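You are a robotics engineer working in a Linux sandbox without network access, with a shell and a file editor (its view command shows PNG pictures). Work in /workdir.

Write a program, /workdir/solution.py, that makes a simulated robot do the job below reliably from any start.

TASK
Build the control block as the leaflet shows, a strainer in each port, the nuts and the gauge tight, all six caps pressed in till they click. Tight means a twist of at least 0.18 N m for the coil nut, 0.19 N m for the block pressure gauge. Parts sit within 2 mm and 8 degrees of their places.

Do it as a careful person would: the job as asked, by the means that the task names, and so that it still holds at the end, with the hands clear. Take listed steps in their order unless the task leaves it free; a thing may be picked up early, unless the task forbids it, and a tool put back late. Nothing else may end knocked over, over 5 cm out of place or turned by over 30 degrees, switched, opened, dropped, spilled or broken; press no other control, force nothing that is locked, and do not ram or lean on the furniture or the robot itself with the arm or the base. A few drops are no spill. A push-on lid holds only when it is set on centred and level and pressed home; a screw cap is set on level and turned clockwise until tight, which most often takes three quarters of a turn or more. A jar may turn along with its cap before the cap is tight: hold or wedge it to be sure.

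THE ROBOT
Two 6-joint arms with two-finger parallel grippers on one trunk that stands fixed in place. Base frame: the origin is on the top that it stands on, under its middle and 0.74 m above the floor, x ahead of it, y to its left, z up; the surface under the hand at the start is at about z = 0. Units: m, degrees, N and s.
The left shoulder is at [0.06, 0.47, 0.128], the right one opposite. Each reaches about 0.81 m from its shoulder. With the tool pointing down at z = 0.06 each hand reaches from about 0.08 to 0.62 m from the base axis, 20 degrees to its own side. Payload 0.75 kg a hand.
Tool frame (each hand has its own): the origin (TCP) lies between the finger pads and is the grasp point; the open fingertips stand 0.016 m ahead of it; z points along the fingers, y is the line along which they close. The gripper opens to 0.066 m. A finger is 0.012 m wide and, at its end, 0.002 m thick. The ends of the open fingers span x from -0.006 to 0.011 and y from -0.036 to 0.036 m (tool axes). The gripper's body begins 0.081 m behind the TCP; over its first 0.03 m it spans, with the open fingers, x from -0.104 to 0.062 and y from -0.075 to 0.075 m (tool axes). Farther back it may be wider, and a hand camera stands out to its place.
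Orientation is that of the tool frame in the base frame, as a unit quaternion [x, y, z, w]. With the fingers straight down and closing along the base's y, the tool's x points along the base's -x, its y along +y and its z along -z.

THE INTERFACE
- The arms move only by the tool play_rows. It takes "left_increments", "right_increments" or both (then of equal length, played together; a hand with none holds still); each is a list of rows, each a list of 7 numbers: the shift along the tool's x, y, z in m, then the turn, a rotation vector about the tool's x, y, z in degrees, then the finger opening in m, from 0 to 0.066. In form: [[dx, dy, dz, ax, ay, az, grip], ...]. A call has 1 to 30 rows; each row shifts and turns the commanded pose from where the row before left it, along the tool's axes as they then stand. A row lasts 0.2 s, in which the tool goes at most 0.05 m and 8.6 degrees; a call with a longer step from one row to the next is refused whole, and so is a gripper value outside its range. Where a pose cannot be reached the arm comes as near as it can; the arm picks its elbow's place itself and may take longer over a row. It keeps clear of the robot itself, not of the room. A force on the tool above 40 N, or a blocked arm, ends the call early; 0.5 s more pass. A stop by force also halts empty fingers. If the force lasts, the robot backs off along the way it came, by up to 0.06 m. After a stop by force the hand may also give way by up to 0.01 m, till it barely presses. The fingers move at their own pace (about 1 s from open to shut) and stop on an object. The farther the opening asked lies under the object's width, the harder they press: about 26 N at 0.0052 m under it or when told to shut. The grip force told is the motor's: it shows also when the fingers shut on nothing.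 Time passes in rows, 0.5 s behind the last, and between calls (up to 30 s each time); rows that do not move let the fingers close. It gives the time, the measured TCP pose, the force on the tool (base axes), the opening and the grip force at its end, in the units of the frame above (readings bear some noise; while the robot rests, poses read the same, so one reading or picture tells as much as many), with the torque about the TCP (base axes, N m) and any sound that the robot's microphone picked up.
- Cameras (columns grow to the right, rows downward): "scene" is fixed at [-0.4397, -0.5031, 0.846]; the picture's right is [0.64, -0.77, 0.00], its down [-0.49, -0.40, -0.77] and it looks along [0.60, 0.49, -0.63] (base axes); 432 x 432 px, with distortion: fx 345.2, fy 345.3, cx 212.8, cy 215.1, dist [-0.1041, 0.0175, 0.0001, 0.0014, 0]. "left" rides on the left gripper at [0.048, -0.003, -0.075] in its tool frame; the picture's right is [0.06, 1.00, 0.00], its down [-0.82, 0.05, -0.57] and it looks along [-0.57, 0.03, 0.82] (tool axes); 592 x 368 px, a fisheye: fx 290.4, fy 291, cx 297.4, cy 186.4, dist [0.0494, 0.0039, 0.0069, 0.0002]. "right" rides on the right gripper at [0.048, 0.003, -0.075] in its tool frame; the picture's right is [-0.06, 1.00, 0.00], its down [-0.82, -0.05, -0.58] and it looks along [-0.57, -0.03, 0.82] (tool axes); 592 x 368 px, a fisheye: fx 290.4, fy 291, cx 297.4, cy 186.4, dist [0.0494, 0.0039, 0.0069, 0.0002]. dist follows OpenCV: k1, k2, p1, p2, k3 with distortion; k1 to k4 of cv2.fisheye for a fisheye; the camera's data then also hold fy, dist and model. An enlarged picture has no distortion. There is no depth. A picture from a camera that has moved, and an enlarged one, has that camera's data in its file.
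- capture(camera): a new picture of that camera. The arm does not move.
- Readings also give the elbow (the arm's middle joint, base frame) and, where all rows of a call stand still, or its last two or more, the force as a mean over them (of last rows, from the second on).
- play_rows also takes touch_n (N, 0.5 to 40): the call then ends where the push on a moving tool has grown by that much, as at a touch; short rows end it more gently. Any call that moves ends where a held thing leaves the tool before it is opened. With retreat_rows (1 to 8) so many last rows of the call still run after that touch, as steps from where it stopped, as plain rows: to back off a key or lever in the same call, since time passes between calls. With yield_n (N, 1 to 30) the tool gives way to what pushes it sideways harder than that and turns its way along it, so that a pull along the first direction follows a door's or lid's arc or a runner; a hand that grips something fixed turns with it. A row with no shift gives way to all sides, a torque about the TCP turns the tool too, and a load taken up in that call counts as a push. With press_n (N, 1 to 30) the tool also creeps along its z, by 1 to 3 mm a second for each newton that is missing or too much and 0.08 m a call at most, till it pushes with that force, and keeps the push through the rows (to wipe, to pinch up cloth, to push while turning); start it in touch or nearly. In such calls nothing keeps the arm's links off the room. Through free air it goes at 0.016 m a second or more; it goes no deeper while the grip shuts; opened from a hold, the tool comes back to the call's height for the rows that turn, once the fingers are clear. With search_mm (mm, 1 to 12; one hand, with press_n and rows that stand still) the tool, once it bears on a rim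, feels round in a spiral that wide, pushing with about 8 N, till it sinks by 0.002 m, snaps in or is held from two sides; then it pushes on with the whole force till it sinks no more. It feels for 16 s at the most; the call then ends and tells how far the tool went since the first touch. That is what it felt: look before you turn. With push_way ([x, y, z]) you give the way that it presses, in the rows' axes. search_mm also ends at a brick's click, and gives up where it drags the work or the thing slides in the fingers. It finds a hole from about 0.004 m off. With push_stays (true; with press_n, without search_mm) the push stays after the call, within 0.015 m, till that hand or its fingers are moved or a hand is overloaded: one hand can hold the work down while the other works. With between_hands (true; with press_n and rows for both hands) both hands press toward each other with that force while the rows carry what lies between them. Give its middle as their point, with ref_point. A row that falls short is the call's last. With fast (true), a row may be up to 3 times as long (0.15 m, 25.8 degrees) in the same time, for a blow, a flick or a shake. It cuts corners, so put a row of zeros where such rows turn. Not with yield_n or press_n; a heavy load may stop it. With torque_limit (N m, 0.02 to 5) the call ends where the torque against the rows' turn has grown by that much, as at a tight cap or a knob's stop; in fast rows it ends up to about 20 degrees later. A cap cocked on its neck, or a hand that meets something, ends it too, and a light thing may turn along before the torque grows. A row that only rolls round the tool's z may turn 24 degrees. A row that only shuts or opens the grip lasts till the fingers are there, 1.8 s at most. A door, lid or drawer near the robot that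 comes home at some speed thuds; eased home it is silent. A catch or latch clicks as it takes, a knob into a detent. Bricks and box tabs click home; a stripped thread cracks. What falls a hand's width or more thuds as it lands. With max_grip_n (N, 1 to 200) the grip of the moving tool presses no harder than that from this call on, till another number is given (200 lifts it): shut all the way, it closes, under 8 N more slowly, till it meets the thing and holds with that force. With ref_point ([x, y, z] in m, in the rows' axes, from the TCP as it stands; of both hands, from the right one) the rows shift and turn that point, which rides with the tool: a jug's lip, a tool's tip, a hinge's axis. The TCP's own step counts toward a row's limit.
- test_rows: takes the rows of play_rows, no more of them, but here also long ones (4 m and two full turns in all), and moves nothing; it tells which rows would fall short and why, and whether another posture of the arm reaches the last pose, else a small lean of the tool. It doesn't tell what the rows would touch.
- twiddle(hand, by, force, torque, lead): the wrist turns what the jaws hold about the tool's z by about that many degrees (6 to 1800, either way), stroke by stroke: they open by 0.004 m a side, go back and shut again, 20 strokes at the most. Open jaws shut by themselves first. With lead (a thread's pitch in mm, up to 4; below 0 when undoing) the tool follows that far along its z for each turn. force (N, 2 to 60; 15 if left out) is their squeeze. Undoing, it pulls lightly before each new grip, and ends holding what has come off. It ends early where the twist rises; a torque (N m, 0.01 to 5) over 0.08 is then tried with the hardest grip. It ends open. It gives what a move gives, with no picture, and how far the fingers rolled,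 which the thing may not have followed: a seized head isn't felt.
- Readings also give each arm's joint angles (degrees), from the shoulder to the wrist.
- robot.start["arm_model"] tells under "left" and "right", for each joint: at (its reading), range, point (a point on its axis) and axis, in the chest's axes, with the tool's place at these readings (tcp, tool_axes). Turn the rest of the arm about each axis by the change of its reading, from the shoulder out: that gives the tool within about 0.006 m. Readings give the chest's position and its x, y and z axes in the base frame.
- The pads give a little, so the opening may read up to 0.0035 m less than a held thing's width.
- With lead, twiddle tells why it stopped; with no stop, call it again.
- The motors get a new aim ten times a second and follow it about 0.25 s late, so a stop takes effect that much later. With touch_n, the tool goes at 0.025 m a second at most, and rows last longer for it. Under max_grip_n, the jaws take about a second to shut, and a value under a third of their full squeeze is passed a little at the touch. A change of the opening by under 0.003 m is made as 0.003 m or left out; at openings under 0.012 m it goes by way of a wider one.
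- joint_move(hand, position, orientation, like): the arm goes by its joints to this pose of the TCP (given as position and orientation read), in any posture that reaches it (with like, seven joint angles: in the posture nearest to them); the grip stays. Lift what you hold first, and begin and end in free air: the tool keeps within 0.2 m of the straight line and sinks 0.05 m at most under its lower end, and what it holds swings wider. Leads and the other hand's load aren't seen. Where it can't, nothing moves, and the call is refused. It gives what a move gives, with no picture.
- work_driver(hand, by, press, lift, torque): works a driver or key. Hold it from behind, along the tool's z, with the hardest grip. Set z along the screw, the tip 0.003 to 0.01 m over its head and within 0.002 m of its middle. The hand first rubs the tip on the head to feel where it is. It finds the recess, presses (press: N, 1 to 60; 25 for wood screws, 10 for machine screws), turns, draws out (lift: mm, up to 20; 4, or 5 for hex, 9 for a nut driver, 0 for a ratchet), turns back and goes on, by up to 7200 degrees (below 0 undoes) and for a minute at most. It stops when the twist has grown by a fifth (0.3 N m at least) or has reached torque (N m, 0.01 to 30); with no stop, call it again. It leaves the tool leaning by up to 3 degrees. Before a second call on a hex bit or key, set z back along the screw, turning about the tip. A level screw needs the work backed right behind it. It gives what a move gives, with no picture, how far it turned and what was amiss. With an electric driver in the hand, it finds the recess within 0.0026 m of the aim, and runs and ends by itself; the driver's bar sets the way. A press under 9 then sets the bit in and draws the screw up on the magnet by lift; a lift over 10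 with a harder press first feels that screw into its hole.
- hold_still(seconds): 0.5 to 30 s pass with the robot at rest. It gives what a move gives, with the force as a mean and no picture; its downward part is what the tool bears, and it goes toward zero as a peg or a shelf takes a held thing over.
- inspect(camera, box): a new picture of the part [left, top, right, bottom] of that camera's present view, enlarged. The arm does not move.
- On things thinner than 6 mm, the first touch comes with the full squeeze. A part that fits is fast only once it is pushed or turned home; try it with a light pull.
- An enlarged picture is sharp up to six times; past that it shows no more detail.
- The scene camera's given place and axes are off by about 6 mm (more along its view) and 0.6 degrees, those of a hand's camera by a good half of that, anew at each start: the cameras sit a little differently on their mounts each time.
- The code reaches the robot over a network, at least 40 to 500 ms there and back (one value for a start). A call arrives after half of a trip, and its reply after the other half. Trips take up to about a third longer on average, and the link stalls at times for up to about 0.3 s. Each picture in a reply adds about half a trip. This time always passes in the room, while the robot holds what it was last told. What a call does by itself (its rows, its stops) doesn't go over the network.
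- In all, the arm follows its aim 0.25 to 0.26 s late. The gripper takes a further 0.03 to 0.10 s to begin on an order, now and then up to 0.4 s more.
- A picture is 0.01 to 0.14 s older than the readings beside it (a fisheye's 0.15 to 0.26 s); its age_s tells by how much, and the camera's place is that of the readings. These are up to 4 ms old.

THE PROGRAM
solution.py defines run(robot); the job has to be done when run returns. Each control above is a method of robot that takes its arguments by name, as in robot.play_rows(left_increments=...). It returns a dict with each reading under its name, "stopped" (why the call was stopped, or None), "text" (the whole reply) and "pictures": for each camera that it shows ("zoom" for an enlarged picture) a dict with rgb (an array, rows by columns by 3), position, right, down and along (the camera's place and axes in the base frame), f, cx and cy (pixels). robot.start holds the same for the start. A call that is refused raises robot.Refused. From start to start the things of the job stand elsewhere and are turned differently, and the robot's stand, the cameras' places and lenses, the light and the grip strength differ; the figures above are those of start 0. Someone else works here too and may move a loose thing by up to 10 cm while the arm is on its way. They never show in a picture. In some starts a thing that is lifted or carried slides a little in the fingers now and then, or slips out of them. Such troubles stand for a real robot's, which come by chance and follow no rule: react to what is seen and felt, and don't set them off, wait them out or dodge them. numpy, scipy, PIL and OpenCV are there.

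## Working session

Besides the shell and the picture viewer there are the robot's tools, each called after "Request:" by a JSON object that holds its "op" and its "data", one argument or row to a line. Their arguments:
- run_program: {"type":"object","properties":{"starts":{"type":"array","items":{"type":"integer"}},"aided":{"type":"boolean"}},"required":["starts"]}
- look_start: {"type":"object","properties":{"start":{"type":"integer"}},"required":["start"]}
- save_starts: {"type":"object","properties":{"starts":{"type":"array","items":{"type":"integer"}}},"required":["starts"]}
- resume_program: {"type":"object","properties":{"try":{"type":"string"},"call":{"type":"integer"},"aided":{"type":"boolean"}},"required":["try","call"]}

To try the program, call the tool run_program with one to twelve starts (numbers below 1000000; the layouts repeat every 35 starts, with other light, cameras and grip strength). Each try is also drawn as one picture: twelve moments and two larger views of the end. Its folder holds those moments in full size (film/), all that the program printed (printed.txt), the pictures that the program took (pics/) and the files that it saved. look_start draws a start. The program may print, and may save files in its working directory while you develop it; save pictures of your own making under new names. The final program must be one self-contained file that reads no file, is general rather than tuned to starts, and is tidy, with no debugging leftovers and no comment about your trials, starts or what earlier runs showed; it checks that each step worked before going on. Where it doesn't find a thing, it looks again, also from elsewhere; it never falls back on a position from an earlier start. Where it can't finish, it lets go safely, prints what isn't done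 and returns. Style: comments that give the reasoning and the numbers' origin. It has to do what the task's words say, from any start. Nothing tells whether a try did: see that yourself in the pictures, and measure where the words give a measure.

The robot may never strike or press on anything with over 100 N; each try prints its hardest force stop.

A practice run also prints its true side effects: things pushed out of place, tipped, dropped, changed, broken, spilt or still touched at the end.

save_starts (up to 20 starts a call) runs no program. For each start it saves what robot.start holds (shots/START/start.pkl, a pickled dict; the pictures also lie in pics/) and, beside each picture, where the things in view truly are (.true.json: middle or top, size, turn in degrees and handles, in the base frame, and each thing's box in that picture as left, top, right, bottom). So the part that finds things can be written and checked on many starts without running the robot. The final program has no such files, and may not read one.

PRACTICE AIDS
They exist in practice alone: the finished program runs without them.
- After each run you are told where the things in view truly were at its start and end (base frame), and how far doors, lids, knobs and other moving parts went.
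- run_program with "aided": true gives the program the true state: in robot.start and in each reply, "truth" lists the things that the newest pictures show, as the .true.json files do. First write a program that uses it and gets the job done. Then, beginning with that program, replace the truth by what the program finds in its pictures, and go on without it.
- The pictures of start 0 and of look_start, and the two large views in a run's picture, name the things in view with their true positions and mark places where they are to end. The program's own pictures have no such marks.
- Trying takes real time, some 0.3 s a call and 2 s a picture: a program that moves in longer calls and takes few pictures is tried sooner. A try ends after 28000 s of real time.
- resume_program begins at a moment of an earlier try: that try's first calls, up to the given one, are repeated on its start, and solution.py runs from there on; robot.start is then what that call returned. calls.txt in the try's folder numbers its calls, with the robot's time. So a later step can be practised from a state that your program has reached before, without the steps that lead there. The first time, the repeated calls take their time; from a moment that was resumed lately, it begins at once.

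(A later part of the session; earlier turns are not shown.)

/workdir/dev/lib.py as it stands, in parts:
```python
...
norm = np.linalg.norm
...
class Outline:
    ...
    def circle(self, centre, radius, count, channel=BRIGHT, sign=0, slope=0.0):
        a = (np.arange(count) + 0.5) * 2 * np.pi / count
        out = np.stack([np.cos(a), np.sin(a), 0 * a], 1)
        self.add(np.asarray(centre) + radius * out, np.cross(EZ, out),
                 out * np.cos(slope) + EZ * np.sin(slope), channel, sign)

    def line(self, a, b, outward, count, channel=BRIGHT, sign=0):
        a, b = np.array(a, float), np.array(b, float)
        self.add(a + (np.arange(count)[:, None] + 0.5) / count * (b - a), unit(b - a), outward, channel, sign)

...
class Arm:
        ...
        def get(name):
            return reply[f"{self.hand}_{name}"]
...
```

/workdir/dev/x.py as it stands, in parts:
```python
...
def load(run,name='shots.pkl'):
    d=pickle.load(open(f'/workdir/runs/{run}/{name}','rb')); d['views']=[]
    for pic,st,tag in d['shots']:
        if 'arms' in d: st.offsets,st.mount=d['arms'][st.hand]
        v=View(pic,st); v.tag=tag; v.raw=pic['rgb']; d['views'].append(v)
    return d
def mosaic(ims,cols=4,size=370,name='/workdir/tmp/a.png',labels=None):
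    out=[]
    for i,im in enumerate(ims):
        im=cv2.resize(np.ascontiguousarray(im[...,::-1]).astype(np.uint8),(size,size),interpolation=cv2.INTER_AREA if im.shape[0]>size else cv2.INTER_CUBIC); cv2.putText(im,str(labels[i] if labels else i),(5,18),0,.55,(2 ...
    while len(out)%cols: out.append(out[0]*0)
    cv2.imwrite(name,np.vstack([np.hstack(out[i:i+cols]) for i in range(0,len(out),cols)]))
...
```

View /workdir/start0/pics/000_scene.png

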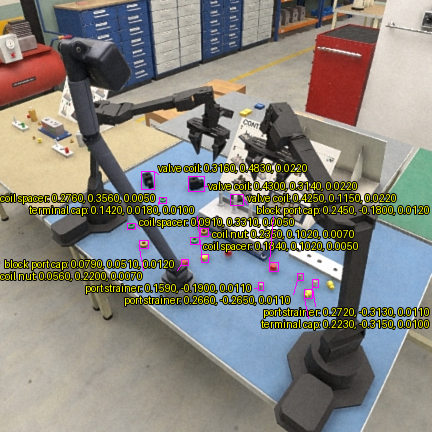

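```bash
cd /workdir && ls runs/012_start2 runs/011_start2 runs/010_start2 runs/009_start2 | head -60; python3 - <<'E'
import sys; sys.path.insert(0,'dev')
from x import *
d=load('012_start2')
print([(i,v.tag) for i,v in enumerate(d['views'])])
j=json.load(open('shots/2/pics/000_scene.true.json'))
print(type(j), json.dumps(j)[:1500])
E
```

```text
runs/009_start2:
calls.txt
film
film.png
pics
printed.txt
solution.py

runs/010_start2:
calls.txt
film
film.png
pics
printed.txt
solution.py

runs/011_start2:
calls.txt
film
film.png
pics
printed.txt
solution.py

runs/012_start2:
calls.txt
film
film.png
pics
printed.txt
shots.pkl
solution.py
[(0, 'c'), (1, 'c'), (2, 'c'), (3, 'c'), (4, 'c'), (5, 'c'), (6, 'c'), (7, 'c'), (8, 'c'), (9, 'c'), (10, 'c'), (11, 'c'), (12, 'c'), (13, 'c'), (14, 'c'), (15, 'c'), (16, 'c'), (17, 'c'), (18, 'c'), (19, 'coil spacer'), (20, 'valve coil'), (21, 'valve coil'), (22, 'valve coil'), (23, 'valve coil'), (24, 'valve coil'), (25, 'valve coil'), (26, 'coil nut'), (27, 'port strainer'), (28, 'port strainer'), (29, 'terminal cap'), (30, 'terminal cap'), (31, 'block port cap'), (32, 'gauge'), (33, 'gauge'), (34, 'gauge'), (35, 'leaf'), (36, 'leaf')]
<class 'dict'> {"time_s": 0.0, "things": [{"name": "coil spacer", "centre": [0.081, 0.049, 0.005], "size": [0.028, 0.028, 0.009], "yaw": 117.0, "tilt": 0, "foot_top_z": [0.0, 0.009], "box": [179, 248, 189, 259]}, {"name": "valve coil", "centre": [0.352, 0.28, 0.022], "size": [0.036, 0.063, 0.044], "yaw": -152.0, "tilt": 0, "foot_top_z": [0.0, 0.044], "box": [195, 128, 218, 148]}, {"name": "port strainer", "centre": [0.413, 0.119, 0.011], "size": [0.014, 0.014, 0.022], "yaw": -99.0, "tilt": 0, "foot_top_z": [0.0, 0.022], "box": [255, 160, 260, 167]}, {"name": "coil spacer", "centre": [0.216, 0.096, 0.005],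 "size": [0.028, 0.028, 0.009], "yaw": 148.0, "tilt": 0, "foot_top_z": [0.0, 0.009], "box": [206, 206, 215, 216]}, {"name": "valve coil", "centre": [0.252, 0.368, 0.022], "size": [0.036, 0.063, 0.044], "yaw": 60.0, "tilt": 0, "foot_top_z": [0.0, 0.044], "box": [149, 126, 173, 146]}, {"name": "port strainer", "centre": [0.138, 0.073, 0.011], "size": [0.014, 0.014, 0.022], "yaw": 159.0, "tilt": 0, "foot_top_z": [0.0, 0.022], "box": [192, 230, 197, 237]}, {"name": "coil spacer", "centre": [0.27, 0.535, 0.005], "size": [0.028, 0.028, 0.009], "yaw": 59.0, "tilt": 0, "foot_top_z": [0.0, 0.009], "box": [129, 94, 139, 103]}, {"name": "valve coil", "centre": [0.433, 0.523, 0.022], "size": [0.036, 0.063, 0.044], "yaw": 19.0, "tilt": 0, "foot_top_z": [0.0, 0.044], "box": [165, 57, 187, 80]}, {"name": "port strainer", "centre": [0.447, -0.064, 0.011], "size": [0.014, 0.014, 0.022], "yaw": -7.0, "tilt":
```

```bash
cd /workdir && python3 - <<'E'
import sys; sys.path.insert(0,'dev')
from x import *
d=load('012_start2')
mosaic([d['views'][i].raw for i in (0,10,29,30,35,36)],3,480)
# all truths
im=np.full((1300,760,3),255,np.uint8)
def P(x,y): return (int(700-x*1000),int(650-y*1000))
col={'coil spacer':(0,160,0),'valve coil':(0,0,0),'port strainer':(0,140,200),'coil nut':(120,120,120),'terminal cap':(0,220,220),'block port cap':(0,0,255)}
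import collections
cnt=collections.Counter()
mind=[]
for s in range(20):
    th={}
    for c in ('scene','left','right'):
        for t in json.load(open(f'shots/{s}/pics/000_{c}.true.json'))['things']:
            th[(t['name'],tuple(t['centre']))]=t
    ps=[]
    for t in th.values():
        cnt[t['name'],t.get('tilt')]+=1
        cv2.circle(im,P(*t['centre'][:2]),int(min(t['size'][:2])*400),col.get(t['name'],(255,0,255)),-1 if t['name'] in col else 2)
        ps.append((t['centre'][:2],t['name']))
    D=[(norm(np.subtract(a[0],b[0])),a[1],b[1]) for a,b in itertools.combinations(ps,2)]
    mind.append(min(D))
print(cnt); print([(round(a*1000),b[-6:],c[-6:]) for a,b,c in mind])
for y in (.47,-.47):
    cv2.circle(im,P(.06,y),600,(200,0,0),1); cv2.circle(im,P(.06,y),110,(200,0,0),1)
cv2.circle(im,P(0,0),50,(200,0,0),1)
for x in np.arange(0,.71,.1): cv2.line(im,P(x,-.65),P(x,.65),(200,200,200),1)
for y in np.arange(-.6,.61,.1): cv2.line(im,P(0,y),P(.7,y),(200,200,200),1)
cv2.imwrite('tmp/b.png',cv2.rotate(im,cv2.ROTATE_90_CLOCKWISE)[:,::-1])
E
```

```text
Counter({('valve coil', 0): 60, ('port strainer', 0): 60, ('coil nut', 0): 60, ('coil spacer', 0): 59, ('terminal cap', 90): 41, ('block port cap', 0): 40})
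[(48, 'rainer', 'rainer'), (58, 'rainer', 'il nut'), (52, 'rainer', 'rt cap'), (50, 'rainer', 'il nut'), (67, 'spacer', 'il nut'), (65, 'rainer', 'il nut'), (51, 'il nut', 'al cap'), (50, 'rainer', 'al cap'), (52, 'rainer', 'rainer'), (65, 'spacer', 'il nut'), (54, 'al cap', 'rt cap'), (69, 'e coil', 'il nut'), (50, 'al cap', 'rt cap'), (51, 'rt cap', 'al cap'), (34, 'rainer', 'rainer'), (71, 'rainer', 'al cap'), (47, 'al cap', 'rt cap'), (54, 'il nut', 'al cap'), (44, 'rainer', 'rainer'), (57, 'rainer', 'rt cap')]
```

View /workdir/tmp/a.png

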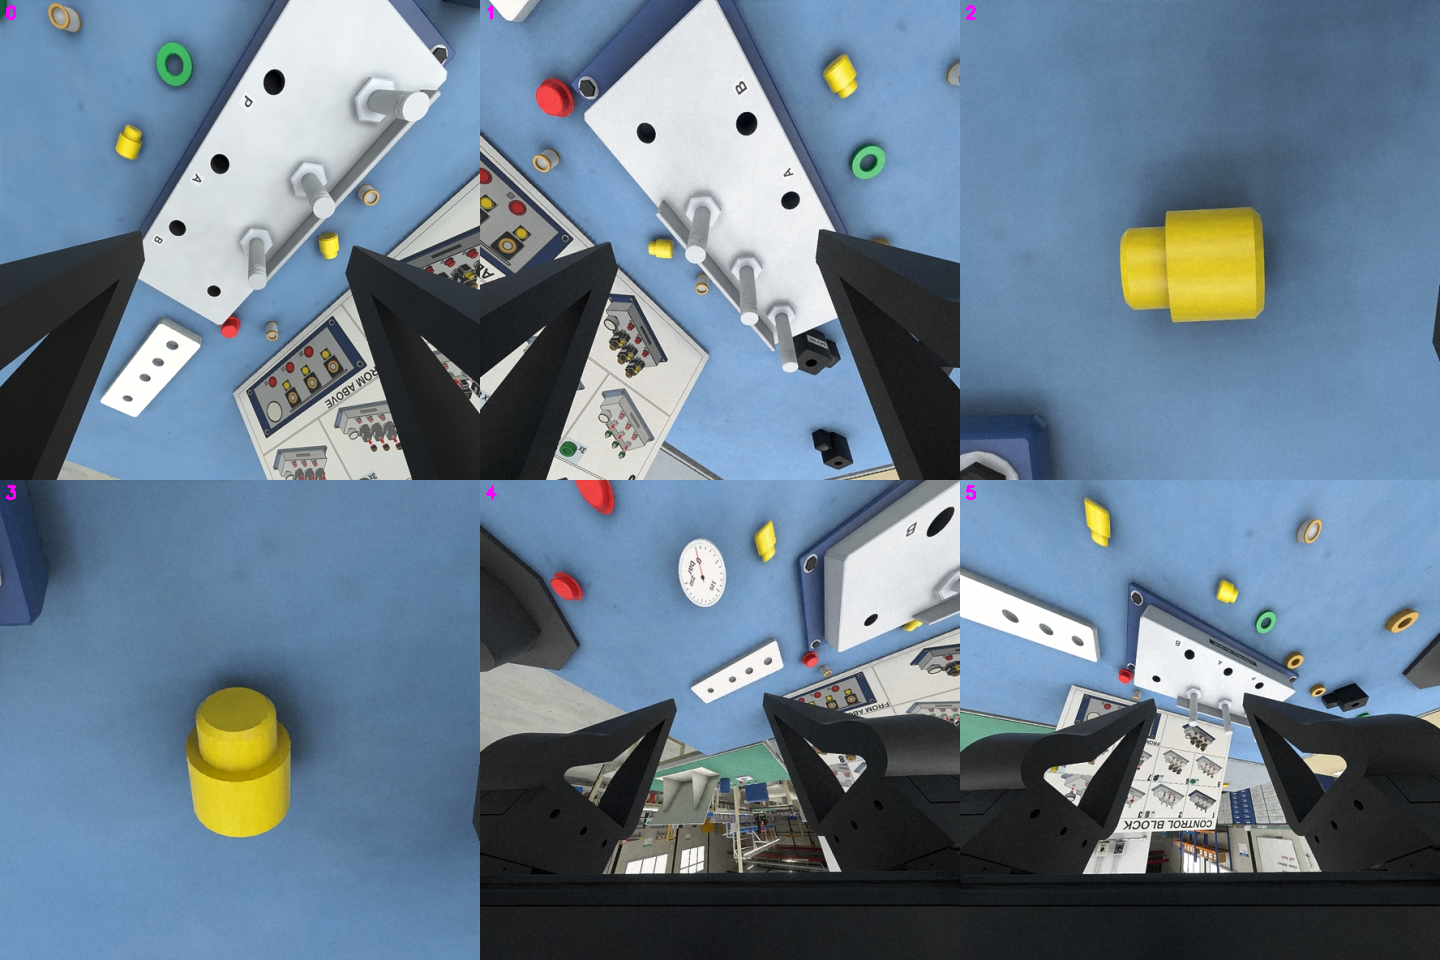

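View /workdir/tmp/b.png

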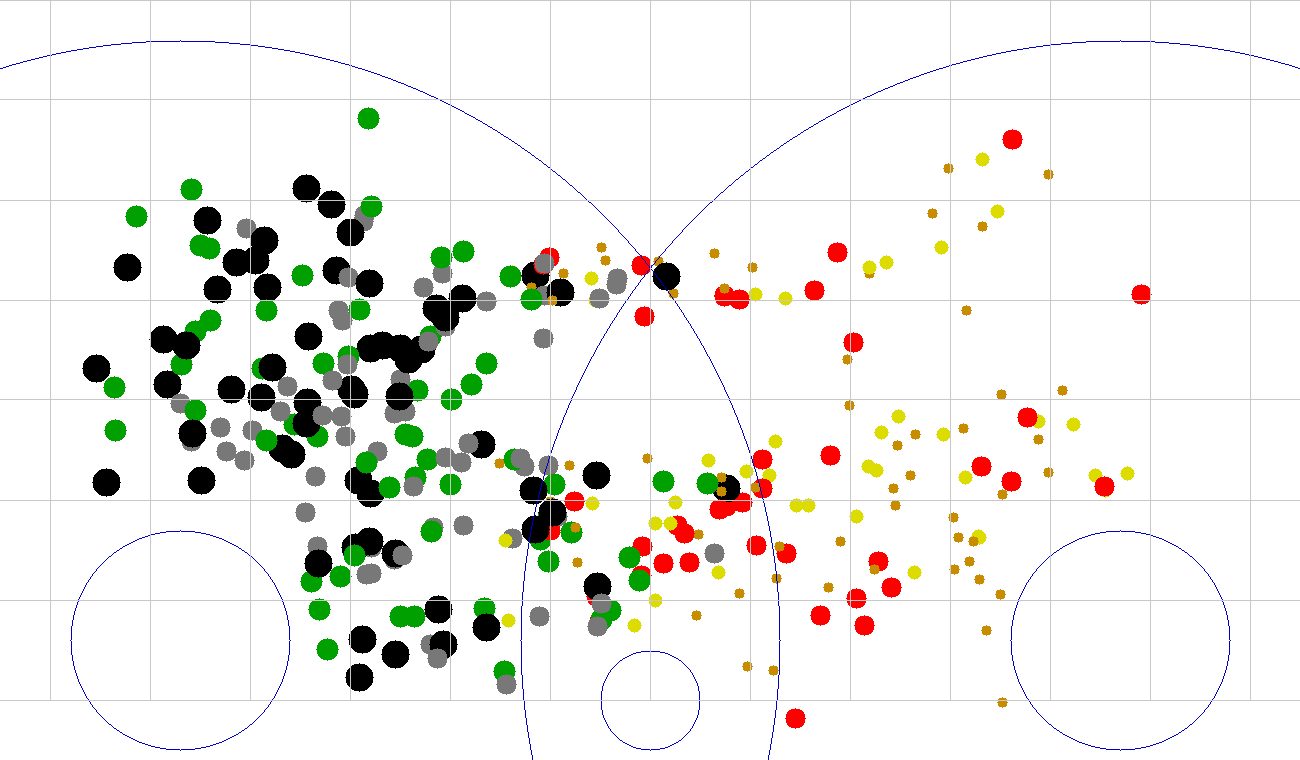

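```bash
cd /workdir && python3 - <<'E'
import sys; sys.path.insert(0,'dev')
from x import *
ims=[cv2.imread(f'shots/{s}/pics/000_scene.png')[40:340,110:410,::-1] for s in range(20)]
mosaic(ims,5,380)
d=pickle.load(open('shots/2/start.pkl','rb'))
for j in d['arm_model']['left']['joints'] if isinstance(d['arm_model']['left'],dict) and 'joints' in d['arm_model']['left'] else [d['arm_model']['left']]: print(str(j)[:700])
print(set(tuple(t['foot_top_z']) for s in range(20) for t in json.load(open(f'shots/{s}/pics/000_scene.true.json'))['things']))
E
```

```text
{'at': [16.79, -1.35, 0.0, 84.14, -0.05, 98.46, 16.72], 'range': [[-175.0, 175.0], [-104.0, 70.0], [0.0, 0.0], [2.0, 178.0], [-175.0, 175.0], [-105.0, 126.0], [-175.0, 175.0]], 'point': [[0.06, 0.47, -0.048], [0.06, 0.47, 0.0], [0.06, 0.47, 0.0], [0.1102, 0.4548, 0.3014], [0.3002, 0.3975, 0.3265], [0.3952, 0.3689, 0.339], [0.393, 0.3696, 0.2343]], 'axis': [[0.0, 0.0, -1.0], [0.2888, 0.9574, 0.0], [0.0, 0.0, 0.0], [0.2888, 0.9574, 0.0], [-0.9498, 0.2865, -0.1255], [0.2887, 0.9574, 0.0009], [0.0206, -0.0072, 0.9998]], 'slides': [False, False, False, False, False, False, False], 'tcp': [0.3911, 0.3703, 0.1393], 'tool_axes': [[-0.9998, 0.0002, 0.0198], [0.0003, 1.0, 0.0072], [-0.0198, 0.0072, -0
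{(-0.002, 0.021), (0.0, 0.019), (0.0, 0.022), (0.0, 0.009), (0.0, 0.024), (0.0, 0.044), (0.0, 0.014)}
```

View /workdir/tmp/a.png

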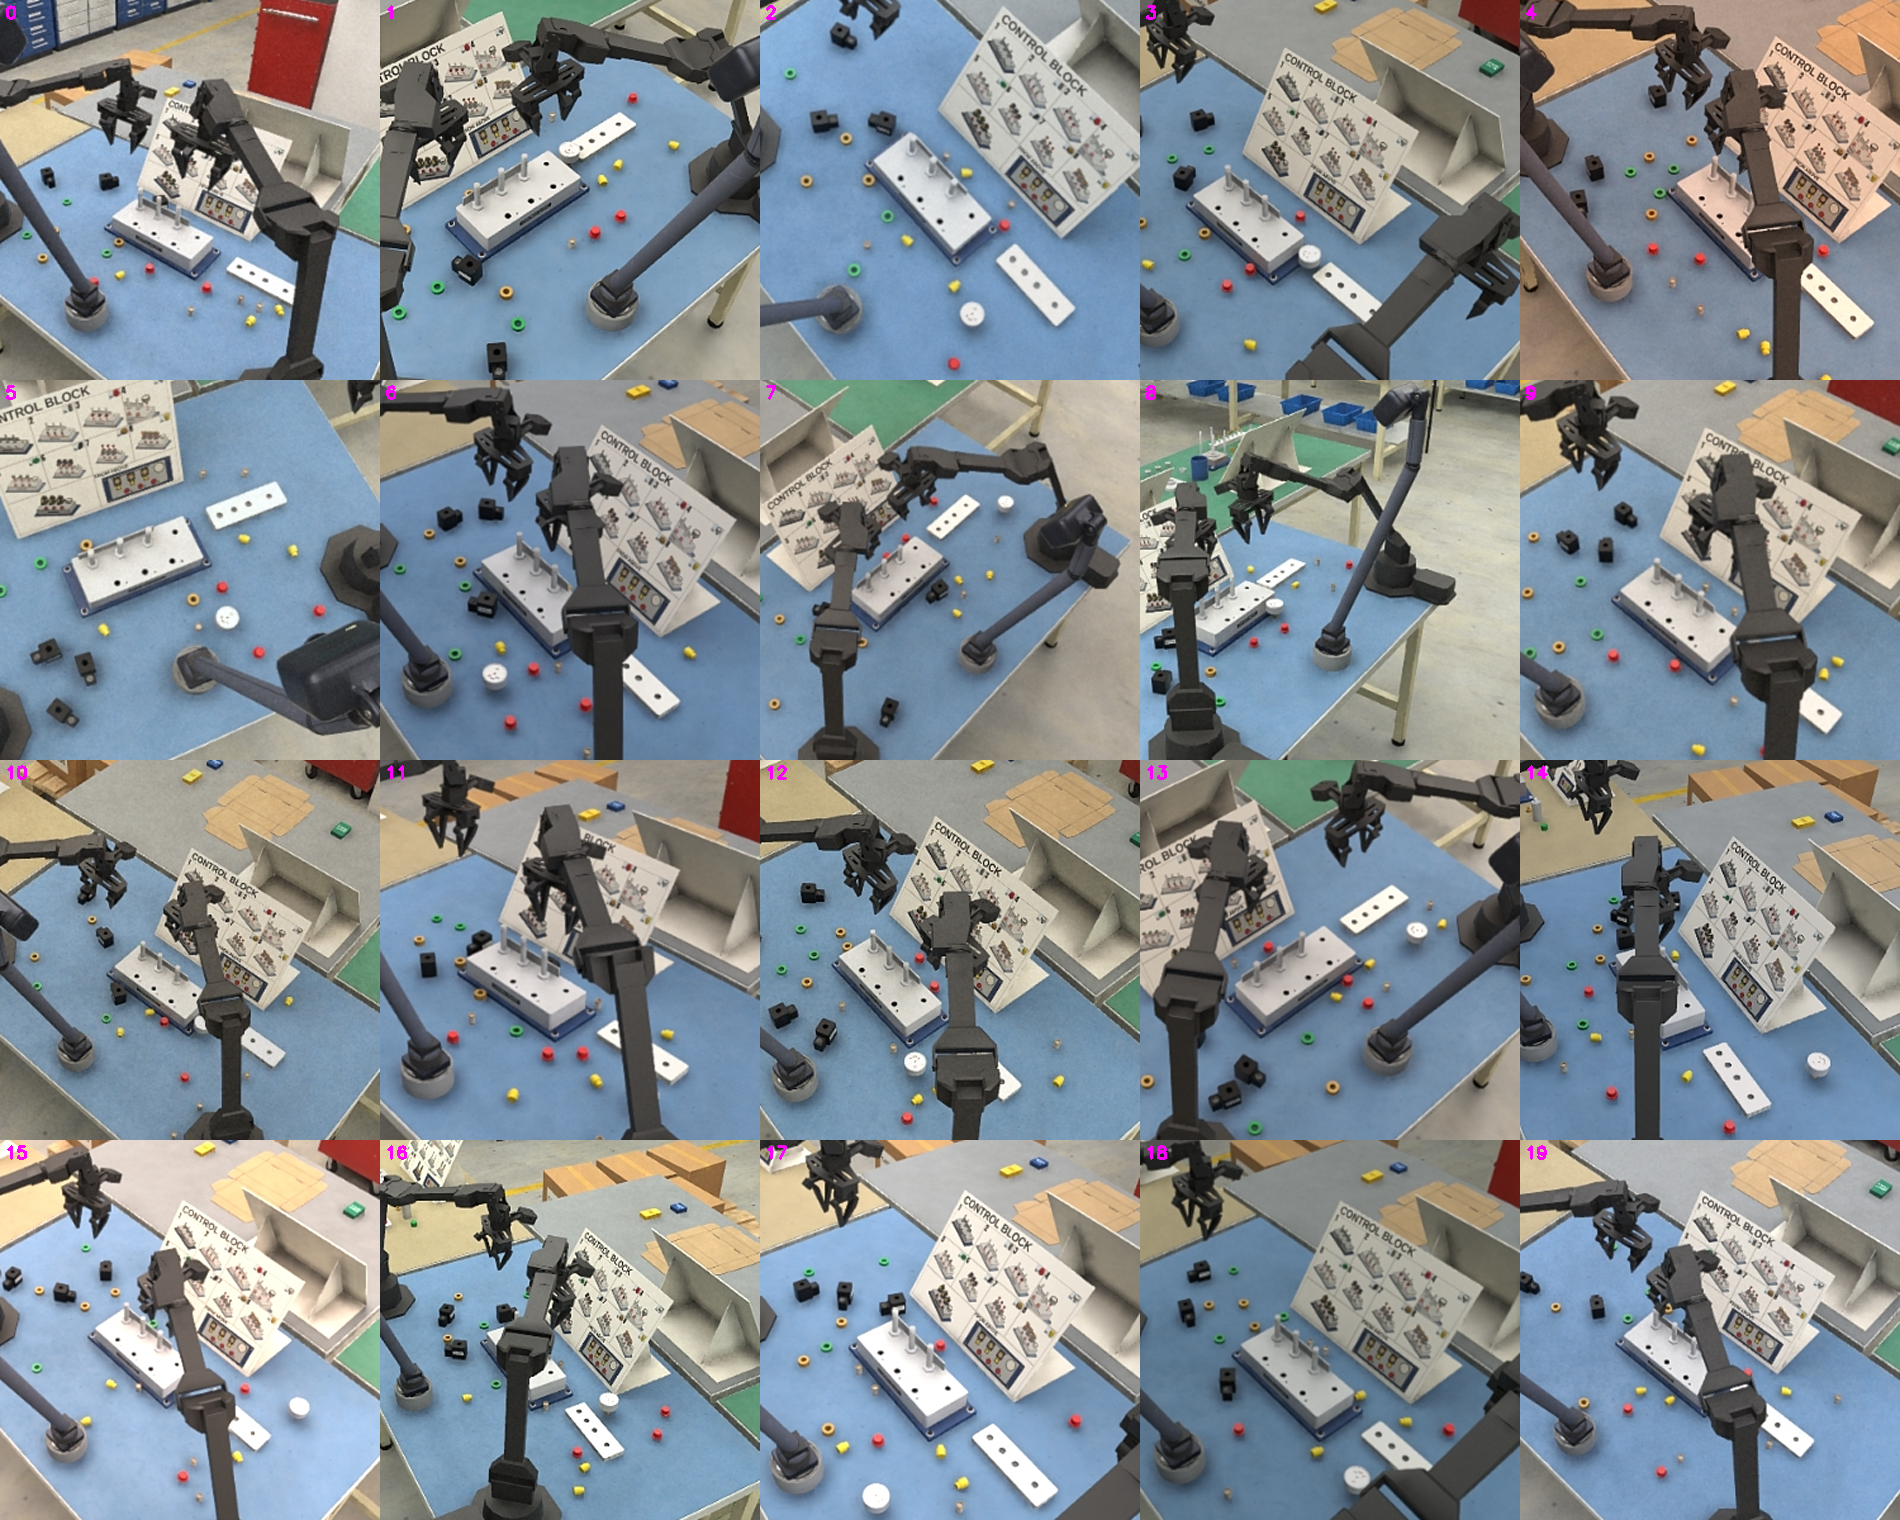

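```bash
cd /workdir && python3 - <<'E'
import sys; sys.path.insert(0,'dev')
from x import *
P=[]
for s in range(20):
    d=pickle.load(open(f'shots/{s}/start.pkl','rb')); P.append(d['left_position']+d['right_position'])
P=np.array(P); print(P.min(0),P.max(0))
print({k:(v if k!='rgb' else v.shape) for k,v in d['pictures']['left'].items()})
d=load('012_start2'); v=d['views'][0]; print(v.f,v.centre)
E
cat runs/016_start2/printed.txt | cut -c1-600; ls runs/012_start2/pics | head -4; head -5 runs/012_start2/calls.txt | cut -c1-200; df -h /workdir | tail -1; free -g | head -2
```

```text
[ 0.28  0.13  0.27  0.27 -0.47  0.27] [ 0.39  0.39  0.35  0.34 -0.03  0.32]
{'position': array([0.27, 0.15, 0.34]), 'right': array([-0.05,  1.  ,  0.02]), 'down': array([0.83, 0.03, 0.56]), 'along': array([ 0.56,  0.04, -0.83]), 'f': 290.4, 'cx': 297.4, 'cy': 186.4, 'fy': 291.0, 'dist': array([0.05, 0.  , 0.01, 0.  ]), 'model': 'fisheye', 'age_s': 0.231, 'rgb': (368, 592, 3)}
396.9 [298.8 367.7]
turn 164/165 [  1.2  -0.3 -11.4] Tz 0.32 w 25.5 
back -164/-165 [  0.9  -0.6 -11.7] Tz -0.07 w 35.3 
turn -157/-157 [  1.2  -1.  -11.8] Tz -0.48 w 25.5 stopped in row 3 (left hand): the torque grew by the amount asked; the commanded pose is now the measured one
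regrip -100/-100 [  0.9  -0.9 -11.9] Tz 0.02 w 25.5 
-98.7:0.44 -96.6:0.34 -94.9:0.34 -92.3:0.29 -90.6:0.38 -89.0:0.40 -86.9:0.47 -85.1:0.50 -83.1:0.51 -81.1:0.50 -78.9:0.41 -76.3:0.17 -71.5:0.29 -66.9:0.44 -61.5:0.33 -56.4:0.34 -51.4:0.27 -46.9:0.51 -41.4:0.27 -36.4:0.43 -31.4:0.26 -26.6:0.39
end -27/-26 [-12.3   3.9 -12.1] Tz 0.39 w 17.8 
real 68
000_left.json
000_left.png
000_right.json
000_right.png
1 0.8 s joint_move
2 1.7 s joint_move
3 2.8 s play_rows
4 6.2 s play_rows
5 6.3 s inspect
/dev/vda        252G  1.9G   80G   3% /
               total        used        free      shared  buff/cache   available
Mem:               3           0           3           0           0           3
```

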